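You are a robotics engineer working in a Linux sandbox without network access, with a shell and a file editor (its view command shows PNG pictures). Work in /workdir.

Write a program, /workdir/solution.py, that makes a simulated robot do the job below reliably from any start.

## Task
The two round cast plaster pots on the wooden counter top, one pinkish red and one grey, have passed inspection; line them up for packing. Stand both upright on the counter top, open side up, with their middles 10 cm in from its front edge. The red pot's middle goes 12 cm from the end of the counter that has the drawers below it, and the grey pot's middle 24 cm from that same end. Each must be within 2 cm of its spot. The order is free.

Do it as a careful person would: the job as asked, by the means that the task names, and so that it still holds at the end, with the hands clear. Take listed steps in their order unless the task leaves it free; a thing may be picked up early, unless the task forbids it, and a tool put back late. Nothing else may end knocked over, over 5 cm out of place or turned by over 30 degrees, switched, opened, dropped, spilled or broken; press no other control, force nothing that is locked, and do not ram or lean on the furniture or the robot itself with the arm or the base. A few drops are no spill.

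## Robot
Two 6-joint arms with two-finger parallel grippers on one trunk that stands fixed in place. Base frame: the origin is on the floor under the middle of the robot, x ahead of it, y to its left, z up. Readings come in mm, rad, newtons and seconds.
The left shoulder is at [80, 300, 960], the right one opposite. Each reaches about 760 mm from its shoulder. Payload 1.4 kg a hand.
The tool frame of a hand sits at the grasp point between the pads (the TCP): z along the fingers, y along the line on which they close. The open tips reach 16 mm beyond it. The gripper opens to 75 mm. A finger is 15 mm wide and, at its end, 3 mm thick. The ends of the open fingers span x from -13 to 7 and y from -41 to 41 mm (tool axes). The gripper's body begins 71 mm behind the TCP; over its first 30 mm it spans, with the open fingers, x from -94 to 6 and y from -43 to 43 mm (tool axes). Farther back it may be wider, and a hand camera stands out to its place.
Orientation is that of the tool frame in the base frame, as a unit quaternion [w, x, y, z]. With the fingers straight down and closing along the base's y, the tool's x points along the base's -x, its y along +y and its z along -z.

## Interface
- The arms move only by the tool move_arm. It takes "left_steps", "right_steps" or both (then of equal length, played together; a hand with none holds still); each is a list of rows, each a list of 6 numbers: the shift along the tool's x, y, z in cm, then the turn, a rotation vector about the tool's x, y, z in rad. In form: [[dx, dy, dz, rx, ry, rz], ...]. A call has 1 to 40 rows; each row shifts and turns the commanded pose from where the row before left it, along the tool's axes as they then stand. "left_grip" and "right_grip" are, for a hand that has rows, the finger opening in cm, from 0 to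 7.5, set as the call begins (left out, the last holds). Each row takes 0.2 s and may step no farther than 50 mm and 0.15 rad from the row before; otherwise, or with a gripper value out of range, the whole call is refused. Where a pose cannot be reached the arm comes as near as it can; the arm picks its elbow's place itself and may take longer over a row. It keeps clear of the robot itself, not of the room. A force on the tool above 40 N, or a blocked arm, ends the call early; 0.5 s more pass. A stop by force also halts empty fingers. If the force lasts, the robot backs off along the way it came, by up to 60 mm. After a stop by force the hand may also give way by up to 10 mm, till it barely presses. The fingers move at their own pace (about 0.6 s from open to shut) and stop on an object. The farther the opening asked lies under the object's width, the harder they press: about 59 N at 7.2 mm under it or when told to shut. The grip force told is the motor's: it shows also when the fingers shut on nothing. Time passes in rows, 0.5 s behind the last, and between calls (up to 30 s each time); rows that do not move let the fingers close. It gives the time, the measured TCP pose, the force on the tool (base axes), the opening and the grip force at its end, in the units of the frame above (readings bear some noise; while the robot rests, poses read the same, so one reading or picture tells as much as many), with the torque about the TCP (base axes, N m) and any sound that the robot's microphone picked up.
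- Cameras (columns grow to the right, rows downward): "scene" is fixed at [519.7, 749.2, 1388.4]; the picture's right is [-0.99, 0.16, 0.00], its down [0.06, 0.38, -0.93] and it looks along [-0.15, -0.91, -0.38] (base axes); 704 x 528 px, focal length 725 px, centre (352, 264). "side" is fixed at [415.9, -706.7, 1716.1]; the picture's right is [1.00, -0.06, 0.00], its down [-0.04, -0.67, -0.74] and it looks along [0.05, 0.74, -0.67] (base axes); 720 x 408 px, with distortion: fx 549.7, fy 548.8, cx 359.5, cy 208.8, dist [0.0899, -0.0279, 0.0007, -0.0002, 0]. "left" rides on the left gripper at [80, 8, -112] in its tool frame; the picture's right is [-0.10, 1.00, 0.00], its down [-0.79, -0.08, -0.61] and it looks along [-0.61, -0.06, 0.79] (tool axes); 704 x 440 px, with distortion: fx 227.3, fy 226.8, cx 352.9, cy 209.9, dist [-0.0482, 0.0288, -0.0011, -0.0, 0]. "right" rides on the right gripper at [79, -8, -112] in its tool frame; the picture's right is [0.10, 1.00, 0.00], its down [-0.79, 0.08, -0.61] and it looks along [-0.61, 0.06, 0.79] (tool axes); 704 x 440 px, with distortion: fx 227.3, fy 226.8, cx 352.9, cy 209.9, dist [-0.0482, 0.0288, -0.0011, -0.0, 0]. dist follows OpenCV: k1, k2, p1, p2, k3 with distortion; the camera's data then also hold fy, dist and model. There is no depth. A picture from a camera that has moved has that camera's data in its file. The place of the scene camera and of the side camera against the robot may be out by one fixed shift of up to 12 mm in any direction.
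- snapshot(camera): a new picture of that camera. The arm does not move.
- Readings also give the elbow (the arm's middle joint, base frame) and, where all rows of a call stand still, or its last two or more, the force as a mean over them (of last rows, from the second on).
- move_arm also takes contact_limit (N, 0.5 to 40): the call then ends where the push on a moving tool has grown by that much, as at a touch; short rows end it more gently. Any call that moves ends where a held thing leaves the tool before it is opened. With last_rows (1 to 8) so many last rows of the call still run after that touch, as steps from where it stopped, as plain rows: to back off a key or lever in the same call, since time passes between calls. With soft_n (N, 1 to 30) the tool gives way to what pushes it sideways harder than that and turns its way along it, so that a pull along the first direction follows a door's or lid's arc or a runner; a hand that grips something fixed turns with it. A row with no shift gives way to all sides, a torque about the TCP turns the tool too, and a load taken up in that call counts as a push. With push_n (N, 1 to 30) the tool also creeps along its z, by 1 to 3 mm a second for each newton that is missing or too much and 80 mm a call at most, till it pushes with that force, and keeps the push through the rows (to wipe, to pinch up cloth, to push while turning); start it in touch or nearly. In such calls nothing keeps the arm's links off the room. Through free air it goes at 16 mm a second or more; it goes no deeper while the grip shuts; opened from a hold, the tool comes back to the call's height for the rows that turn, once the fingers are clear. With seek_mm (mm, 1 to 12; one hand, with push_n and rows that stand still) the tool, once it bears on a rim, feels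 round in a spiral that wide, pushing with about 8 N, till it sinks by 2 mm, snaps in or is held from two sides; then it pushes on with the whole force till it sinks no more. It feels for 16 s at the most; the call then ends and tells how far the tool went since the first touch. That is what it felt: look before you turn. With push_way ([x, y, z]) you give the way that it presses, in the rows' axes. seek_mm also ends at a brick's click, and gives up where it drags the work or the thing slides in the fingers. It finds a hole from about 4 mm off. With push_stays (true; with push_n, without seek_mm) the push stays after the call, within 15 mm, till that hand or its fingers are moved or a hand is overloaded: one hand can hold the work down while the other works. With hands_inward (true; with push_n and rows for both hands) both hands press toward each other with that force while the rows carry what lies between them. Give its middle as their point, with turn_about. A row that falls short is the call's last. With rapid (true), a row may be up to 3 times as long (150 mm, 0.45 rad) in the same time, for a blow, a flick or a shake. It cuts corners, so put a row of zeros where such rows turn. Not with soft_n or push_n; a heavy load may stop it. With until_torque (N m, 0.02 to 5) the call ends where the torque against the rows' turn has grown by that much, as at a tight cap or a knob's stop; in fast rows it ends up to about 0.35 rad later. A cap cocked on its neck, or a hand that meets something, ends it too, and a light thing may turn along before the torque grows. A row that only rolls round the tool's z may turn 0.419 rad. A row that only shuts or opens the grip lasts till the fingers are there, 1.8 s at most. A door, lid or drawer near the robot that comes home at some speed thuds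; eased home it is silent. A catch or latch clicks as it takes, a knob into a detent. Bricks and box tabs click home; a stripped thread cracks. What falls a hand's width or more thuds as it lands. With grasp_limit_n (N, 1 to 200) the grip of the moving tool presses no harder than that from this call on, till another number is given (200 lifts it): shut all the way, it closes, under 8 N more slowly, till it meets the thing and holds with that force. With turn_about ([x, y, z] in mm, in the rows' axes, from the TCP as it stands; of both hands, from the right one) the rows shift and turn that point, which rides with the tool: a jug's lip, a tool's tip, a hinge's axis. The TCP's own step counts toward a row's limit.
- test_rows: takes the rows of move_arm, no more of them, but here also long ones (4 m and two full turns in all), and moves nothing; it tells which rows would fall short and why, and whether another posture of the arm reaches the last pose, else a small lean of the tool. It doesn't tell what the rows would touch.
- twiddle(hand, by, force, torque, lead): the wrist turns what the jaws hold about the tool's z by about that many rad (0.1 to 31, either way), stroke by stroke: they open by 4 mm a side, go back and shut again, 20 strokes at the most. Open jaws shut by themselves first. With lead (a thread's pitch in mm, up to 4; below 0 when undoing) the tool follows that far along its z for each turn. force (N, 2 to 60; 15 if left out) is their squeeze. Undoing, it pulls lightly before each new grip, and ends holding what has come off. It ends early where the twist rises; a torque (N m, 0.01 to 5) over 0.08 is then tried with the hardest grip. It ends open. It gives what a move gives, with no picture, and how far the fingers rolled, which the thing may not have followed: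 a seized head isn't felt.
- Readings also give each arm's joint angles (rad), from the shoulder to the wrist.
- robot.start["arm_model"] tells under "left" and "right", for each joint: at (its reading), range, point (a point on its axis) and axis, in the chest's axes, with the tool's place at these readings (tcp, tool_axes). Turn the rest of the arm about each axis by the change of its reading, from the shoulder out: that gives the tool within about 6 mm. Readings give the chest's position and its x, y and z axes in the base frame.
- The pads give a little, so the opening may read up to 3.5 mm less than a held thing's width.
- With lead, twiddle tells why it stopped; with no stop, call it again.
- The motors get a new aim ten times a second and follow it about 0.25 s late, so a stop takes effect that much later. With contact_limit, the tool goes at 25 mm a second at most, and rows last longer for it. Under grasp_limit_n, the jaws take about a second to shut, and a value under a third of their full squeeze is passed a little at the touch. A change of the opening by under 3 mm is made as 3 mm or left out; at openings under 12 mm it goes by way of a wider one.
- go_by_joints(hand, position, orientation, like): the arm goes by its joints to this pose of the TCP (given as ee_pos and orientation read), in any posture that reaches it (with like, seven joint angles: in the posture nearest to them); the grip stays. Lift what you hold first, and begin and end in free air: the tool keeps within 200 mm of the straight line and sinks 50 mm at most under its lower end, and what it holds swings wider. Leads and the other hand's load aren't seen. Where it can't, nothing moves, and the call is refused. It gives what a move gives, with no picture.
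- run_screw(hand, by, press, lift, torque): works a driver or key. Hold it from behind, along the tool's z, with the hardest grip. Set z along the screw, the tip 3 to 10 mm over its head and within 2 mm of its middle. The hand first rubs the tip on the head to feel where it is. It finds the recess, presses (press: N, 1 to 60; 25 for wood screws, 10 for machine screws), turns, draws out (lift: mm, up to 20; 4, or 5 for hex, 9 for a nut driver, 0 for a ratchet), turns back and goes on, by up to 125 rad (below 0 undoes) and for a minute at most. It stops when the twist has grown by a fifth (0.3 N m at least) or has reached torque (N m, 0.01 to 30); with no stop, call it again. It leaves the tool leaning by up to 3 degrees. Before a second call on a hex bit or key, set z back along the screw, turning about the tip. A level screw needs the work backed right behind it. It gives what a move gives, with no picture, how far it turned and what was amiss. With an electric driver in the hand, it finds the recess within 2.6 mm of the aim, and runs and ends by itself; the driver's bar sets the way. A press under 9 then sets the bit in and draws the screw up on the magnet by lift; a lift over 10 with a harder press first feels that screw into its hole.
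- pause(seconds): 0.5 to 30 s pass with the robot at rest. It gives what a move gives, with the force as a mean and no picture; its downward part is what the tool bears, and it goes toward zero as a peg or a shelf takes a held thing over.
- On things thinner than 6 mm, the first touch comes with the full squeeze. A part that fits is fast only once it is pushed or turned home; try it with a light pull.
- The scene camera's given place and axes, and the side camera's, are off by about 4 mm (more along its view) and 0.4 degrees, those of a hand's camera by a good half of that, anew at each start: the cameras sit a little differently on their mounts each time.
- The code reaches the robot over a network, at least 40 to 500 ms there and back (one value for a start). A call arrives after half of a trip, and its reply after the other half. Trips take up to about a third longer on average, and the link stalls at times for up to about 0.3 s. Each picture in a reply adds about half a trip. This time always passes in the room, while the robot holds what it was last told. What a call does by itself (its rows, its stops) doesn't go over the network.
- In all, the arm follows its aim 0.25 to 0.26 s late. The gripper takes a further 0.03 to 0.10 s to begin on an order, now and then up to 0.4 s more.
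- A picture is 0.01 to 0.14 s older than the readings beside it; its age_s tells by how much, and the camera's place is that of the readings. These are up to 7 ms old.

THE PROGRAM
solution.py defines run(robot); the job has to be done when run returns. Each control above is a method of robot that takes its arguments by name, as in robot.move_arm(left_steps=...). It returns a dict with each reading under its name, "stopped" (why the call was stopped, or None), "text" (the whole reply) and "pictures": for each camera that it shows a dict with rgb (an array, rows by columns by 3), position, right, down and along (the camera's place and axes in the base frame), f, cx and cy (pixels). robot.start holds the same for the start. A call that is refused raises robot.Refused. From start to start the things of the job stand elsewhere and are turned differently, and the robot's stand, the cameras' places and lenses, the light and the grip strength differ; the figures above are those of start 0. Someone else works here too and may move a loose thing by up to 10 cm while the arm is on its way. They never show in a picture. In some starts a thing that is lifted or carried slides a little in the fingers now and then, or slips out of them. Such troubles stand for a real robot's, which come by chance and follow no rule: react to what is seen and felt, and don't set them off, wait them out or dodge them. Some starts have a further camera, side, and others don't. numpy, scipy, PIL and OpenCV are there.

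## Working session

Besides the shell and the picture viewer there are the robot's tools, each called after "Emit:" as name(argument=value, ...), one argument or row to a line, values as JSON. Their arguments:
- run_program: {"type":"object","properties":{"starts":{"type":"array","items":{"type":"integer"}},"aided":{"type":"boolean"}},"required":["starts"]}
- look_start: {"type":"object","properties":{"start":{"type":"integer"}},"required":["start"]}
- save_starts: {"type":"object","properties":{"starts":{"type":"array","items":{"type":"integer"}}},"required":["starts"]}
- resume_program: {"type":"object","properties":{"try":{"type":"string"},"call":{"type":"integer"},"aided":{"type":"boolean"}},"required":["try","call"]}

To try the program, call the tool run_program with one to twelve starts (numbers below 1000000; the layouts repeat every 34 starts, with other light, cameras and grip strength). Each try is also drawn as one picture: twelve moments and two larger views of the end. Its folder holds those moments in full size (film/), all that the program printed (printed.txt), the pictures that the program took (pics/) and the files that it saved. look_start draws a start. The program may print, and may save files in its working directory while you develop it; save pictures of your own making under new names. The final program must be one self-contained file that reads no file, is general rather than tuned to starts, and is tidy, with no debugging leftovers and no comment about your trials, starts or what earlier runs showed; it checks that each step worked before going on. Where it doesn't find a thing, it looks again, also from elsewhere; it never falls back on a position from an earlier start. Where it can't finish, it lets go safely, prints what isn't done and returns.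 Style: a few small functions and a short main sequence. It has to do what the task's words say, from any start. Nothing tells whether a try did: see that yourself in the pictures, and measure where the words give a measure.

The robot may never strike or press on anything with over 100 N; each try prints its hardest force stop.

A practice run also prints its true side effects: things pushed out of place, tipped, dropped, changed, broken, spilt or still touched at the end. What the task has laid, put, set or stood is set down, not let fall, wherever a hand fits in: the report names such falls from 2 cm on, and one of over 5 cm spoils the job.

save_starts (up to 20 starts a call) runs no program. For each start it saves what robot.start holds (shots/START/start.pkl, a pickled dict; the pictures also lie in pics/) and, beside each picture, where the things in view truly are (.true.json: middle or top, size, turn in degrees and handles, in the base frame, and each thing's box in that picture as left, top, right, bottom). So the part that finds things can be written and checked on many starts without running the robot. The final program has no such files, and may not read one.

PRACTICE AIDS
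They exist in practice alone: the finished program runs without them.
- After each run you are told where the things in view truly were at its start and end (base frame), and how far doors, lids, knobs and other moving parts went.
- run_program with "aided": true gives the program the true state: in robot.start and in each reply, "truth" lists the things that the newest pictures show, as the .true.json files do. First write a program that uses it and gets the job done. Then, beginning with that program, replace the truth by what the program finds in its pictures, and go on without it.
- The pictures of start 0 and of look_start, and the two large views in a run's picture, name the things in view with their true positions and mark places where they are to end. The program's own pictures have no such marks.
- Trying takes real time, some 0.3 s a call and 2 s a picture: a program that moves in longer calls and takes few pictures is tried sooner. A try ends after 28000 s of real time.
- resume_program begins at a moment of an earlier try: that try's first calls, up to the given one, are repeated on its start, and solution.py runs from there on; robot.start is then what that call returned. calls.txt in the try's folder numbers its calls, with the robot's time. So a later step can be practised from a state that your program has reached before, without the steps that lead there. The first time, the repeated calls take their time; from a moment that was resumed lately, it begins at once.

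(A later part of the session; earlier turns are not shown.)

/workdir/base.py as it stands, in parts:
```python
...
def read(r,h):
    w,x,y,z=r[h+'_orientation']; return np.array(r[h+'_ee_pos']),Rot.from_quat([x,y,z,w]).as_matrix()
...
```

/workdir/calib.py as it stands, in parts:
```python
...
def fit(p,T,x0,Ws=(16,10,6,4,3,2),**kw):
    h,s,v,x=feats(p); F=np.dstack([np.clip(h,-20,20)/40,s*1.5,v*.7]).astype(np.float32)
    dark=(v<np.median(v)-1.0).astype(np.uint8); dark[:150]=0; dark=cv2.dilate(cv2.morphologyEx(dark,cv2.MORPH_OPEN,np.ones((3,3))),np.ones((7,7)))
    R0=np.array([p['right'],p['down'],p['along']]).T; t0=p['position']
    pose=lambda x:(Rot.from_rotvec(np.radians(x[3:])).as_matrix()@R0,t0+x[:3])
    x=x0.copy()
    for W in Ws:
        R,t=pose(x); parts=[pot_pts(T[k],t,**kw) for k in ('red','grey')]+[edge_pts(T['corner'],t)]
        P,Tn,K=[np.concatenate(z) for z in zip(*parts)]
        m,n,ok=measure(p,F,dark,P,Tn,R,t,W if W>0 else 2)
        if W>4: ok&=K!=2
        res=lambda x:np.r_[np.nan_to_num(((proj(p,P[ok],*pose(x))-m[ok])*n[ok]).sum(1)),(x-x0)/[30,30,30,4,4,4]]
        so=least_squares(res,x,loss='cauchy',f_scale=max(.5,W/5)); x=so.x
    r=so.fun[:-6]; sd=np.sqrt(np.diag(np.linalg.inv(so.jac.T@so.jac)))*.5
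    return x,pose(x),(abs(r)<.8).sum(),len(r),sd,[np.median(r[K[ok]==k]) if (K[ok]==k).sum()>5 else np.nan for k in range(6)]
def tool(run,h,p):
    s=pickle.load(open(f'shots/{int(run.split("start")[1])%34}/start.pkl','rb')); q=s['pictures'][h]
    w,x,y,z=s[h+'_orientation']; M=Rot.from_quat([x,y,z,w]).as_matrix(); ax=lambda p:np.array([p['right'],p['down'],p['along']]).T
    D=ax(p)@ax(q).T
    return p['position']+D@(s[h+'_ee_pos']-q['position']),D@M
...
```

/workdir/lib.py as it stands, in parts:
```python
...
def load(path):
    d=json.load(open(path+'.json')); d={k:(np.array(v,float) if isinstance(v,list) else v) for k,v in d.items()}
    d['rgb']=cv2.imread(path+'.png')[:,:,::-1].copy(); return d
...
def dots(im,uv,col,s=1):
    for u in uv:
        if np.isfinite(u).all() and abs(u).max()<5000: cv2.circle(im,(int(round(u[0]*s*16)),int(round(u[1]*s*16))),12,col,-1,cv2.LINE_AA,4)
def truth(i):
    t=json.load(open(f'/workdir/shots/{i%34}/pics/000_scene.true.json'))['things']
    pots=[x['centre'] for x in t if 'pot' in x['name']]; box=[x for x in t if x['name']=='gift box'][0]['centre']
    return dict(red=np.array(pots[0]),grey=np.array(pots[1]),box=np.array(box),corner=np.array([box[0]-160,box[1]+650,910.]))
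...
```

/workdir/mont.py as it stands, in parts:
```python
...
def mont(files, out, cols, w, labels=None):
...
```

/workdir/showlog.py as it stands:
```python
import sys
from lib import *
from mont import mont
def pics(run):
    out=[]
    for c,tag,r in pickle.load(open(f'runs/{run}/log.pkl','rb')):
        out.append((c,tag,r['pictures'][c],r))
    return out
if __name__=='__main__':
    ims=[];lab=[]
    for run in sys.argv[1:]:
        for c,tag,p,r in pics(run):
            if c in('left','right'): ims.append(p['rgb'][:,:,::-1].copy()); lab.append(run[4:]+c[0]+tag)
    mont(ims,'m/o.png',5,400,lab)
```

View /workdir/m/o.png

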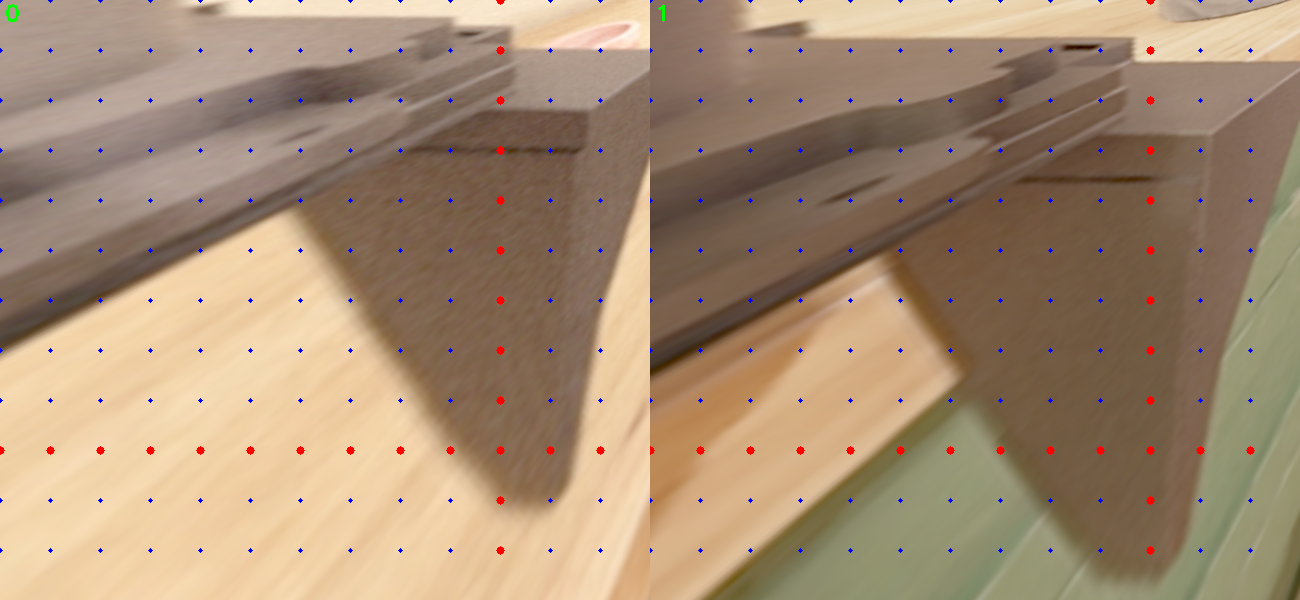

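```bash
cd /workdir; mkdir -p src; cat > src/a_head.py <<'E'
"""Line two plaster pots up along the front edge of the counter.

The pots are wider than the jaws, so a hand pinches a pot's wall and carries it just above the
wood. The arms' readings are off by degrees, so every picture of a hand camera is fitted with a
model of the pots and the counter's edges, which also tells where the hand truly is.
Lengths are in mm, angles in degrees, places in the base frame.
"""
from collections import namedtuple
from itertools import product

import cv2
import numpy as np
from scipy.ndimage import gaussian_filter1d
from scipy.optimize import least_squares
from scipy.spatial.transform import Rotation

SPOTS = {"red": np.array([100.0, -120.0]), "grey": np.array([100.0, -240.0])}  # from the corner
TOP, SLAB = 910.0, 30.0                  # the counter top's height and thickness
RADIUS, BORE, RIM = 46.0, 38.0, 964.0    # a pot's outer and inner radius, and its rim's height
UP = np.array([0.0, 0.0, 1.0])
FINGER = np.array([[7, 0, 16], [-8, 0, 16], [7, 4, 16], [-8, 4, 16], [8, 0, -66], [8, 22, -66],
                   [-65, 0, -66], [-65, 22, -66]], float)  # corners, tool frame, y from the pad

Pose = namedtuple("Pose", "pos axes")


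def turn(degrees):
    """The rotation matrix of a rotation vector."""
    return Rotation.from_rotvec(degrees, degrees=True).as_matrix()


def finger_corners(opening):
    """The corners of both fingers in the tool frame."""
    finger = FINGER + [0, opening / 2, 0]
    return finger, finger * [1, -1, 1]

E
cat > src/b_vision.py <<'E'

# ---------------------------------------------------------------- seeing

class View:
    """A hand camera's picture. `error` is the hand's true pose against its reading: a rise and a
    rotation vector about the TCP."""

    def __init__(self, picture, hand, opening, error):
        self.matrix = np.array([[picture["f"], 0, picture["cx"]],
                                [0, picture.get("fy", picture["f"]), picture["cy"]], [0, 0, 1]])
        self.dist = np.array(picture.get("dist", np.zeros(5)), float)
        self.axes = np.array([picture["right"], picture["down"], picture["along"]]).T
        self.tcp, self.offset = hand.pos, np.array(picture["position"]) - hand.pos
        self.error = np.zeros(4)
        self.shape = picture["rgb"].shape[:2]
        self.hidden = self.gripper_mask(hand, opening)
        self.error = np.array(error, float)
        self.sort_colours(picture["rgb"])

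    def gripper_mask(self, hand, opening):
        body = np.array(list(product([8, -30], [-50, 50], [-68, -150])), float)
        parts = [part @ hand.axes.T + hand.pos for part in (*finger_corners(opening), body)]
        return cv2.dilate(sum(map(self.outline, parts)), np.ones((13, 13))) > 0

    def sort_colours(self, rgb):
        """Wood, wall and floor share one hue; the pots, the box and the drawers stand out from it."""
        r, g, b = cv2.split(cv2.GaussianBlur(rgb.astype(np.float32), (0, 0), 0.7) + 8)
        hue = np.degrees(np.arctan2(np.sqrt(3) * (g - b), 2 * r - g - b))
        depth, light = (r - b) / r, np.log(r + g + b)
        vivid = depth > 0.8
        usual = ~self.hidden & (np.indices(self.shape)[0] < self.shape[0] / 2)
        hue, depth, light = (c - np.median(c[usual]) for c in (hue, depth, light))
        self.colours = np.dstack([hue.clip(-20, 20) / 40, 1.5 * depth, 0.7 * light]).astype(np.float32)
        reddish = (hue < -7) & (light > -1.3)
        masks = {"grey": reddish & (depth < -0.12), "red": reddish & (depth > -0.12) & ~vivid,
                 "box": (hue < -12) & vivid, "green": hue > 12}
        self.masks = {name: cv2.morphologyEx(np.uint8(mask & ~self.hidden), cv2.MORPH_OPEN, np.ones((3, 3)))
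                      for name, mask in masks.items()}

    def camera(self):
        """The camera's true place and axes."""
        rotation = turn(self.error[1:])
        return self.tcp + self.error[0] * UP + rotation @ self.offset, rotation @ self.axes

    def project(self, points):
        place, axes = self.camera()
        local = (np.reshape(points, (-1, 3)) - place) @ axes
        local[:, 2] = np.maximum(local[:, 2], np.hypot(local[:, 0], local[:, 1]) / 2.2)
        pixels = cv2.projectPoints(local, np.zeros(3), np.zeros(3), self.matrix, self.dist)[0]
        return pixels.reshape(*np.shape(points)[:-1], 2)

    def on_plane(self, pixels, height):
        """Where the rays through these pixels meet a level plane."""
        place, axes = self.camera()
        flat = cv2.undistortPoints(np.reshape(pixels, (-1, 1, 2)).astype(float), self.matrix, self.dist)
        rays = np.c_[flat[:, 0], np.ones(len(flat))] @ axes.T
        return (place + rays * (height - place[2]) / np.minimum(rays[:, 2:], -1e-3))[:, :2]

    def outline(self, points):
        """The mask of the convex body with these corners."""
        hull = cv2.convexHull(np.int32(np.round(self.project(points))))
        return cv2.fillConvexPoly(np.zeros(self.shape, np.uint8), hull, 1)

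    def sample(self, image, pixels):
        """An image's values at these pixels, and whether the pixels are in sight."""
        grid = np.float32(pixels).reshape(len(pixels), -1, 2)
        values = cv2.remap(np.float32(image), grid, None, cv2.INTER_LINEAR)
        seen = cv2.remap(np.float32(~self.hidden), grid, None, cv2.INTER_LINEAR) > 0.99
        return values.reshape(*pixels.shape[:-1], -1), seen.reshape(pixels.shape[:-1])

    def snap(self, image, points, tangents, reach):
        """The image's strongest edge across each outline point: pixels, normals, which were found."""
        pixels = self.project(points)
        along = self.project(points + tangents) - pixels
        along /= np.linalg.norm(along, axis=1, keepdims=True) + 1e-9
        normals = along[:, ::-1] * [-1, 1]
        steps = np.arange(-reach - 2, reach + 2.1, 0.5)
        grid = (pixels[:, None, None] + steps[:, None, None] * normals[:, None, None]
                + np.arange(-2, 3)[:, None] * along[:, None, None])
        values, seen = self.sample(image, grid)
        edge = np.linalg.norm(gaussian_filter1d(values.mean(2), 1.5, axis=1, order=1), axis=2)
        edge *= cv2.erode(np.uint8(seen.all(2)), np.ones((1, 7)))
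        best = (edge * np.exp(-0.35 * (steps / reach) ** 2))[:, 4:-4].argmax(1) + 4
        before, peak, after = (edge[np.arange(len(edge)), best + k] for k in (-1, 0, 1))
        shift = steps[best] + np.clip(0.25 * (before - after) / (before - 2 * peak + after - 1e-9), -0.5, 0.5)
        return pixels + normals * shift[:, None], normals, (peak > 0.004) & seen[:, len(steps) // 2].all(1)


def ring(centre, radius, height, angles):
    """Points on a level circle, and its tangents there."""
    cos, sin, zero = np.cos(angles), np.sin(angles), np.zeros(len(angles))
    return np.c_[centre[0] + radius * cos, centre[1] + radius * sin, zero + height], np.c_[-sin, cos, zero]


def pot_edges(view, centre, with_bore):
    """Points and tangents on the outline of a pot as this camera sees it."""
    place = view.camera()[0]
    gap = place[:2] - centre
    near, half = np.arctan2(gap[1], gap[0]), np.arccos(min(1, RADIUS / np.hypot(*gap)))
    front = near + np.linspace(-half, half, 24)[2:-2]
    back = near + np.linspace(half, 2 * np.pi - half, 28)[2:-2]
    parts = [ring(centre, RADIUS - 0.7, TOP, front), ring(centre, RADIUS, RIM, back if place[2] > RIM else front)]
    for side in (-half, half):
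        points, _ = ring(centre, RADIUS, np.linspace(TOP + 6, RIM - 6, 10), np.full(10, near + side))
        parts.append((points, np.tile(UP, (10, 1))))
    if with_bore and place[2] > RIM + 0.2 * np.hypot(*gap):
        parts.append(ring(centre, BORE, RIM, np.linspace(0, 2 * np.pi, 36, endpoint=False)))
    return [np.vstack(column) for column in zip(*parts)]


def pot_match(view, name, centre):
    """How well a pot at this place matches its colour in the picture, from 0 to 1."""
    angles = np.linspace(0, 2 * np.pi, 32)
    inside = view.outline(np.vstack([ring(centre, RADIUS, z, angles)[0] for z in (TOP, RIM)]))
    around = cv2.dilate(inside, np.ones((15, 15)))
    seen, mask = ~view.hidden, view.masks[name] > 0
    if (inside & seen).sum() < max(200, 0.5 * inside.sum()):
        return 0.0
    return (inside & mask).sum() / ((inside & seen) | (around & mask)).sum()


def spot_pot(view, name):
    """Roughly where the pot of this colour stands, or None."""
    mask = cv2.morphologyEx(view.masks[name], cv2.MORPH_CLOSE, np.ones((5, 5)))
    _, _, stats, middles = cv2.connectedComponentsWithStats(mask)
    places = [view.on_plane(middle, (TOP + RIM) / 2)[0] for middle in middles[1:][stats[1:, 4] > 120]]
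    scored = [(pot_match(view, name, place), tuple(place)) for place in places
              if 250 < place[0] < 1100 and abs(place[1]) < 600]
    return np.array(max(scored)[1]) if scored and max(scored)[0] > 0.3 else None


def counter_edges(view, corner):
    """Points and tangents on the counter's front and end outline: the slab's lower edge where the
    camera looks at its face."""
    place, along = view.camera()[0], np.arange(15.0, 550, 10)[:, None]
    front = np.append(corner, TOP - SLAB * (place[0] < corner[0])) + along * [0, -1, 0]
    end = np.append(corner, TOP - SLAB * (place[1] > corner[1])) + along * [1, 0, 0]
    return np.vstack([front, end]), np.repeat([[0.0, 1, 0], [1, 0, 0]], len(along), axis=0)


def fit(view, things, doubt):
    """Refine the things' places and the view's error till the outlines lie on the picture's edges.
    `doubt` is how far the error may be from its present value. Things that don't fit are dropped."""
    names, prior = list(things), view.error.copy()
    state = np.concatenate([prior, *things.values()])
    start = state.copy()
    spread = np.r_[doubt, np.full(2 * len(names), 100.0)]
    for reach in (12, 8, 5, 3, 2, 2):
        places, found = state[4:].reshape(-1, 2), []
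        for name, place in zip(names, places):
            if name == "corner":
                image, (points, tangents) = view.colours, counter_edges(view, place)
            else:
                image = view.colours if reach < 5 else cv2.blur(np.float32(view.masks[name]), (5, 5))
                points, tangents = pot_edges(view, place, with_bore=reach < 3)
            pixels, normals, good = view.snap(image, points, tangents, reach)
            found.append((points[good] - np.append(place, 0), pixels[good], normals[good]))

        def misses(state):
            view.error = state[:4]
            return [((view.project(points + np.append(place, 0)) - pixels) * normals).sum(1) if len(points) else []
                    for place, (points, pixels, normals) in zip(state[4:].reshape(-1, 2), found)]

        state = least_squares(lambda s: np.concatenate([*misses(s), 2 * (s - start) / spread]), state,
                              loss="cauchy", f_scale=max(0.6, reach / 4)).x
        left = misses(state)
    view.support = {name: (int((np.abs(miss) < 1).sum()), len(miss)) for name, miss in zip(names, left)}
    return dict(zip(names, state[4:].reshape(-1, 2)))

E
cat > t_close.py <<'E'
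import sys,time
from calib import *
import calib
G={}; exec(open('src/a_head.py').read()+open('src/b_vision.py').read(),G); globals().update({k:v for k,v in G.items() if k[0]!='_' and k!='fit'}); vfit=G['fit']
def draw(p,v,things):
    im=p['rgb'][:,:,::-1].copy(); im[v.hidden]=im[v.hidden]*.5+[100,0,0]
    for k,c in things.items():
        P=counter_edges(v,c)[0] if k=='corner' else pot_edges(v,c,True)[0]
        dots(im,v.project(P),(0,255,0) if k!='corner' else (255,0,0))
    return im
if __name__=='__main__':
  ims=[];lab=[]
  for run in sys.argv[1:]:
    T=truth(int(run.split('start')[1])); cal=pickle.load(open(f'm/cal_{run}.pkl','rb'))
    for (c,tag,p,r),o in zip([x for x in pics(run) if x[0] in('left','right')],cal):
        if tag[:2] not in ('lo','pr'): continue
        tcp,M=tool(run,c,p); v=View(p,Pose(tcp,M),75,np.zeros(4)); t0=time.time()
        name=min(('red','grey'),key=lambda k:np.hypot(*(T[k][:2]-tcp[:2]-(60 if tag[0]=='l' else 0)*M[:2,2])))
        c0=spot_pot(v,name)
        if c0 is None: print(run,c,tag,name,'none'); ims.append(draw(p,v,{})); lab.append(tag); continue
        th=vfit(v,{name:c0},[15,4,4,4]); m=pot_match(v,name,th[name])
        rel=(turn(v.error[1:])@M).T@(np.append(th[name],964)-tcp-v.error[0]*UP)
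        x=o[4]; dR=turn(x[3:]); rel0=(dR@M).T@(np.append(T[name][:2],964)-(p['position']+x[:3]+dR@(tcp-p['position'])))
        print(run[4:],c[0],f'{tag:7s}{name:5s}',np.round(v.error,1),np.round(x[3:],1),'rel-cal',np.round(rel-rel0,1),v.support[name],round(m,2),round(time.time()-t0,2))
        ims.append(draw(p,v,th)); lab.append(run[9:]+c[0]+tag)
  mont(ims,'m/o.png',4,500,lab)
E
python3 t_close.py 004_start0 004_start10 004_start32
```

```text
start0 l look45 red   [-7.2  2.4  0.5 -0. ] [ 2.9  1.1 -2.9] rel-cal [ 0.7  0.4 -0.7] (82, 100) 0.68 0.09
start0 l pre45  red   [-7.7  1.7  0.8 -0.1] [ 2.9  0.9 -2.6] rel-cal [-0.3 -0.5  0.1] (77, 92) 0.65 0.1
start0 r look65 red   [-4.1 -0.8 -2.6 -0. ] [-1.1 -2.2 -5.6] rel-cal [ 0.4 -0.  -0.8] (56, 64) 0.82 0.06
start0 r pre65  red   [-0.6 -1.6 -1.  -0. ] [-1.1 -1.3 -2.4] rel-cal [-0.4  0.1  1.3] (34, 43) 0.76 0.07
004_start0 right look50 grey none
004_start0 right pre50 grey none
start10 l look65 red   [-2.4  8.6  2.6 -0. ] [-1.   6.2 -0.3] rel-cal [-30.5 -30.3  74.8] (32, 57) 0.53 0.08
004_start10 left pre65 red none
start10 l look35 grey  [-14.8   3.7   5.5   0.1] [4.3 5.2 2.2] rel-cal [-0.5 -0.8  1.5] (84, 95) 0.81 0.08
start10 l pre35  grey  [-1.5 -4.8 -4.1 -0.1] [3.9 5.8 2.2] rel-cal [-6.8 -9.6 35.8] (47, 85) 0.8 0.09
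start10 r look25 grey  [-3.8 -1.9  1.5  0. ] [-2.4  0.7 -1.2] rel-cal [-0.1  0.1  0.2] (94, 100) 0.6 0.09
start10 r pre25  grey  [-4.4 -0.8  0.1  0.1] [-2.5  0.7 -1.2] rel-cal [-0.1  1.3 -1. ] (77, 91) 0.58 0.07
start32 l look50 red   [-11.5   0.4   3.8  -0.1] [ 0.9  3.5 -0.3] rel-cal [-0.3 -0.2  1.2] (83, 100) 0.77 0.06
start32 l pre50  red   [-35.8  -0.5   6.    0. ] [2.  6.9 0.1] rel-cal [ 0.2 -0.3  0.6] (44, 58) 0.84 0.09
start32 l look55 grey  [13.8 10.1  7.4 -0. ] [ 1.7  3.2 -0.2] rel-cal [ -3.7 -12.5  22.6] (63, 100) 0.87 0.07
start32 l pre55  grey  [ -8.   -4.2 -11.3   0. ] [2.7 2.4 0.1] rel-cal [-11.8 -23.6  47.2] (36, 63) 0.79 0.07
start32 r look50 red   [-7.4 -2.2  0.7  0.2] [-2.2  1.3  0.9] rel-cal [-1.3 -0.2  1.6] (84, 100) 0.74 0.07
start32 r pre50  red   [-8.5 -2.5  1.1  0. ] [-2.4  1.6  1.4] rel-cal [ 1.3 -0.1 -2.7] (73, 94) 0.7 0.07
start32 r look25 grey  [ 0.5 -1.9  1.6  0. ] [-1.7  1.2  1.1] rel-cal [-0.2 -0.4  1.4] (91, 100) 0.58 0.09
start32 r pre25  grey  [ 9.2 -4.2  7.   0. ] [-1.7  1.5  1.1] rel-cal [-0.2  0.9  7.8] (49, 86) 0.62 0.1
```

View /workdir/m/o.png

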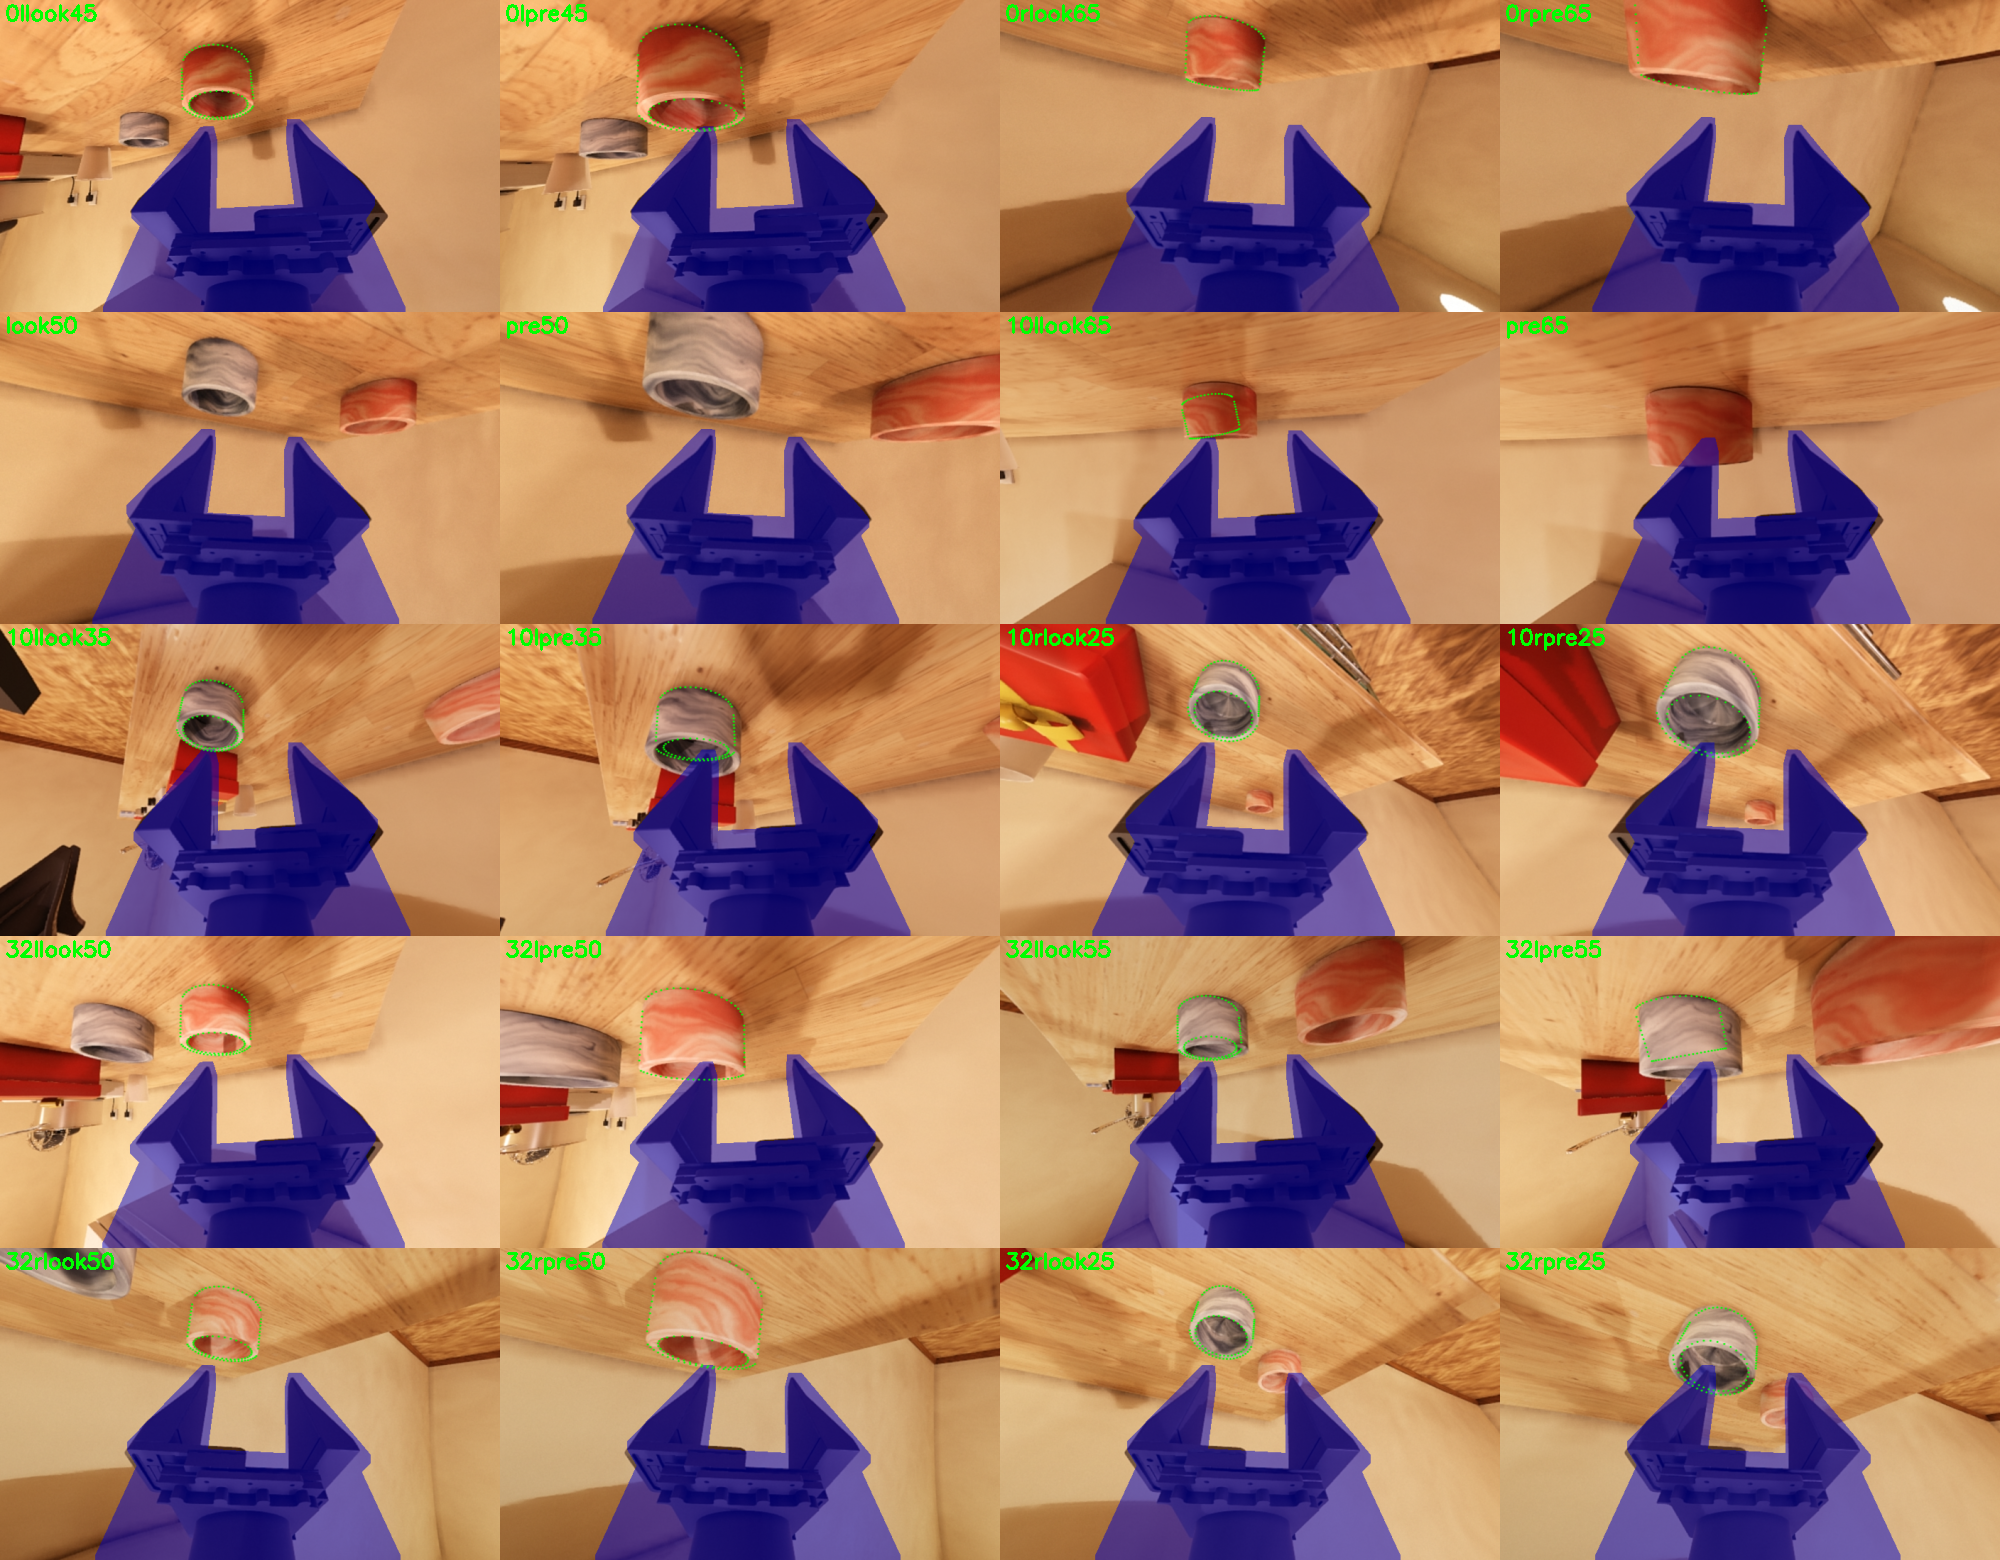

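```bash
cd /workdir; ls; echo; cat src/a_head.py; echo ------; cat src/b_vision.py
```

```text
base.py
calib.py
jfit.py
kin.py
lib.py
m
mont.py
p2.py
pics
runs
shots
showlog.py
solution.py
src
start0
summ.py
t_close.py

"""Line two plaster pots up along the front edge of the counter.

The pots are wider than the jaws, so a hand pinches a pot's wall and carries it just above the
wood. The arms' readings are off by degrees, so every picture of a hand camera is fitted with a
model of the pots and the counter's edges, which also tells where the hand truly is.
Lengths are in mm, angles in degrees, places in the base frame.
"""
from collections import namedtuple
from itertools import product

import cv2
import numpy as np
from scipy.ndimage import gaussian_filter1d
from scipy.optimize import least_squares
from scipy.spatial.transform import Rotation

SPOTS = {"red": np.array([100.0, -120.0]), "grey": np.array([100.0, -240.0])}  # from the corner
TOP, SLAB = 910.0, 30.0                  # the counter top's height and thickness
RADIUS, BORE, RIM = 46.0, 38.0, 964.0    # a pot's outer and inner radius, and its rim's height
UP = np.array([0.0, 0.0, 1.0])
FINGER = np.array([[7, 0, 16], [-8, 0, 16], [7, 4, 16], [-8, 4, 16], [8, 0, -66], [8, 22, -66],
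                   [-65, 0, -66], [-65, 22, -66]], float)  # corners, tool frame, y from the pad

Pose = namedtuple("Pose", "pos axes")


def turn(degrees):
    """The rotation matrix of a rotation vector."""
    return Rotation.from_rotvec(degrees, degrees=True).as_matrix()


def finger_corners(opening):
    """The corners of both fingers in the tool frame."""
    finger = FINGER + [0, opening / 2, 0]
    return finger, finger * [1, -1, 1]

------

# ---------------------------------------------------------------- seeing

class View:
    """A hand camera's picture. `error` is the hand's true pose against its reading: a rise and a
    rotation vector about the TCP."""

    def __init__(self, picture, hand, opening, error):
        self.matrix = np.array([[picture["f"], 0, picture["cx"]],
                                [0, picture.get("fy", picture["f"]), picture["cy"]], [0, 0, 1]])
        self.dist = np.array(picture.get("dist", np.zeros(5)), float)
        self.axes = np.array([picture["right"], picture["down"], picture["along"]]).T
        self.tcp, self.offset = hand.pos, np.array(picture["position"]) - hand.pos
        self.error = np.zeros(4)
        self.shape = picture["rgb"].shape[:2]
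        self.hidden = self.gripper_mask(hand, opening)
        self.error = np.array(error, float)
        self.sort_colours(picture["rgb"])

    def gripper_mask(self, hand, opening):
        body = np.array(list(product([8, -30], [-50, 50], [-68, -150])), float)
        parts = [part @ hand.axes.T + hand.pos for part in (*finger_corners(opening), body)]
        return cv2.dilate(sum(map(self.outline, parts)), np.ones((13, 13))) > 0

    def sort_colours(self, rgb):
        """Wood, wall and floor share one hue; the pots, the box and the drawers stand out from it."""
        r, g, b = cv2.split(cv2.GaussianBlur(rgb.astype(np.float32), (0, 0), 0.7) + 8)
        hue = np.degrees(np.arctan2(np.sqrt(3) * (g - b), 2 * r - g - b))
        depth, light = (r - b) / r, np.log(r + g + b)
        vivid = depth > 0.8
        usual = ~self.hidden & (np.indices(self.shape)[0] < self.shape[0] / 2)
        hue, depth, light = (c - np.median(c[usual]) for c in (hue, depth, light))
        self.colours = np.dstack([hue.clip(-20, 20) / 40, 1.5 * depth, 0.7 * light]).astype(np.float32)
        reddish = (hue < -7) & (light > -1.3)
        masks = {"grey": reddish & (depth < -0.12), "red": reddish & (depth > -0.12) & ~vivid,
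                 "box": (hue < -12) & vivid, "green": hue > 12}
        self.masks = {name: cv2.morphologyEx(np.uint8(mask & ~self.hidden), cv2.MORPH_OPEN, np.ones((3, 3)))
                      for name, mask in masks.items()}

    def camera(self):
        """The camera's true place and axes."""
        rotation = turn(self.error[1:])
        return self.tcp + self.error[0] * UP + rotation @ self.offset, rotation @ self.axes

    def project(self, points):
        place, axes = self.camera()
        local = (np.reshape(points, (-1, 3)) - place) @ axes
        local[:, 2] = np.maximum(local[:, 2], np.hypot(local[:, 0], local[:, 1]) / 2.2)
        pixels = cv2.projectPoints(local, np.zeros(3), np.zeros(3), self.matrix, self.dist)[0]
        return pixels.reshape(*np.shape(points)[:-1], 2)

    def on_plane(self, pixels, height):
        """Where the rays through these pixels meet a level plane."""
        place, axes = self.camera()
        flat = cv2.undistortPoints(np.reshape(pixels, (-1, 1, 2)).astype(float), self.matrix, self.dist)
        rays = np.c_[flat[:, 0], np.ones(len(flat))] @ axes.T
        return (place + rays * (height - place[2]) / np.minimum(rays[:, 2:], -1e-3))[:, :2]

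    def outline(self, points):
        """The mask of the convex body with these corners."""
        hull = cv2.convexHull(np.int32(np.round(self.project(points))))
        return cv2.fillConvexPoly(np.zeros(self.shape, np.uint8), hull, 1)

    def sample(self, image, pixels):
        """An image's values at these pixels, and whether the pixels are in sight."""
        grid = np.float32(pixels).reshape(len(pixels), -1, 2)
        values = cv2.remap(np.float32(image), grid, None, cv2.INTER_LINEAR)
        seen = cv2.remap(np.float32(~self.hidden), grid, None, cv2.INTER_LINEAR) > 0.99
        return values.reshape(*pixels.shape[:-1], -1), seen.reshape(pixels.shape[:-1])

    def snap(self, image, points, tangents, reach):
        """The image's strongest edge across each outline point: pixels, normals, which were found."""
        pixels = self.project(points)
        along = self.project(points + tangents) - pixels
        along /= np.linalg.norm(along, axis=1, keepdims=True) + 1e-9
        normals = along[:, ::-1] * [-1, 1]
        steps = np.arange(-reach - 2, reach + 2.1, 0.5)
        grid = (pixels[:, None, None] + steps[:, None, None] * normals[:, None, None]
                + np.arange(-2, 3)[:, None] * along[:, None, None])
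        values, seen = self.sample(image, grid)
        edge = np.linalg.norm(gaussian_filter1d(values.mean(2), 1.5, axis=1, order=1), axis=2)
        edge *= cv2.erode(np.uint8(seen.all(2)), np.ones((1, 7)))
        best = (edge * np.exp(-0.35 * (steps / reach) ** 2))[:, 4:-4].argmax(1) + 4
        before, peak, after = (edge[np.arange(len(edge)), best + k] for k in (-1, 0, 1))
        shift = steps[best] + np.clip(0.25 * (before - after) / (before - 2 * peak + after - 1e-9), -0.5, 0.5)
        return pixels + normals * shift[:, None], normals, (peak > 0.004) & seen[:, len(steps) // 2].all(1)


def ring(centre, radius, height, angles):
    """Points on a level circle, and its tangents there."""
    cos, sin, zero = np.cos(angles), np.sin(angles), np.zeros(len(angles))
    return np.c_[centre[0] + radius * cos, centre[1] + radius * sin, zero + height], np.c_[-sin, cos, zero]


def pot_edges(view, centre, with_bore):
    """Points and tangents on the outline of a pot as this camera sees it."""
    place = view.camera()[0]
    gap = place[:2] - centre
    near, half = np.arctan2(gap[1], gap[0]), np.arccos(min(1, RADIUS / np.hypot(*gap)))
    front = near + np.linspace(-half, half, 24)[2:-2]
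    back = near + np.linspace(half, 2 * np.pi - half, 28)[2:-2]
    parts = [ring(centre, RADIUS - 0.7, TOP, front), ring(centre, RADIUS, RIM, back if place[2] > RIM else front)]
    for side in (-half, half):
        points, _ = ring(centre, RADIUS, np.linspace(TOP + 6, RIM - 6, 10), np.full(10, near + side))
        parts.append((points, np.tile(UP, (10, 1))))
    if with_bore and place[2] > RIM + 0.2 * np.hypot(*gap):
        parts.append(ring(centre, BORE, RIM, np.linspace(0, 2 * np.pi, 36, endpoint=False)))
    return [np.vstack(column) for column in zip(*parts)]


def pot_match(view, name, centre):
    """How well a pot at this place matches its colour in the picture, from 0 to 1."""
    angles = np.linspace(0, 2 * np.pi, 32)
    inside = view.outline(np.vstack([ring(centre, RADIUS, z, angles)[0] for z in (TOP, RIM)]))
    around = cv2.dilate(inside, np.ones((15, 15)))
    seen, mask = ~view.hidden, view.masks[name] > 0
    if (inside & seen).sum() < max(200, 0.5 * inside.sum()):
        return 0.0
    return (inside & mask).sum() / ((inside & seen) | (around & mask)).sum()


def spot_pot(view, name):
    """Roughly where the pot of this colour stands, or None."""
    mask = cv2.morphologyEx(view.masks[name], cv2.MORPH_CLOSE, np.ones((5, 5)))
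    _, _, stats, middles = cv2.connectedComponentsWithStats(mask)
    places = [view.on_plane(middle, (TOP + RIM) / 2)[0] for middle in middles[1:][stats[1:, 4] > 120]]
    scored = [(pot_match(view, name, place), tuple(place)) for place in places
              if 250 < place[0] < 1100 and abs(place[1]) < 600]
    return np.array(max(scored)[1]) if scored and max(scored)[0] > 0.3 else None


def counter_edges(view, corner):
    """Points and tangents on the counter's front and end outline: the slab's lower edge where the
    camera looks at its face."""
    place, along = view.camera()[0], np.arange(15.0, 550, 10)[:, None]
    front = np.append(corner, TOP - SLAB * (place[0] < corner[0])) + along * [0, -1, 0]
    end = np.append(corner, TOP - SLAB * (place[1] > corner[1])) + along * [1, 0, 0]
    return np.vstack([front, end]), np.repeat([[0.0, 1, 0], [1, 0, 0]], len(along), axis=0)


def fit(view, things, doubt):
    """Refine the things' places and the view's error till the outlines lie on the picture's edges.
    `doubt` is how far the error may be from its present value. Things that don't fit are dropped."""
    names, prior = list(things), view.error.copy()
    state = np.concatenate([prior, *things.values()])
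    start = state.copy()
    spread = np.r_[doubt, np.full(2 * len(names), 100.0)]
    for reach in (12, 8, 5, 3, 2, 2):
        places, found = state[4:].reshape(-1, 2), []
        for name, place in zip(names, places):
            if name == "corner":
                image, (points, tangents) = view.colours, counter_edges(view, place)
            else:
                image = view.colours if reach < 5 else cv2.blur(np.float32(view.masks[name]), (5, 5))
                points, tangents = pot_edges(view, place, with_bore=reach < 3)
            pixels, normals, good = view.snap(image, points, tangents, reach)
            found.append((points[good] - np.append(place, 0), pixels[good], normals[good]))

        def misses(state):
            view.error = state[:4]
            return [((view.project(points + np.append(place, 0)) - pixels) * normals).sum(1) if len(points) else []
                    for place, (points, pixels, normals) in zip(state[4:].reshape(-1, 2), found)]

        state = least_squares(lambda s: np.concatenate([*misses(s), 2 * (s - start) / spread]), state,
                              loss="cauchy", f_scale=max(0.6, reach / 4)).x
        left = misses(state)
    view.support = {name: (int((np.abs(miss) < 1).sum()), len(miss)) for name, miss in zip(names, left)}
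    return dict(zip(names, state[4:].reshape(-1, 2)))
```

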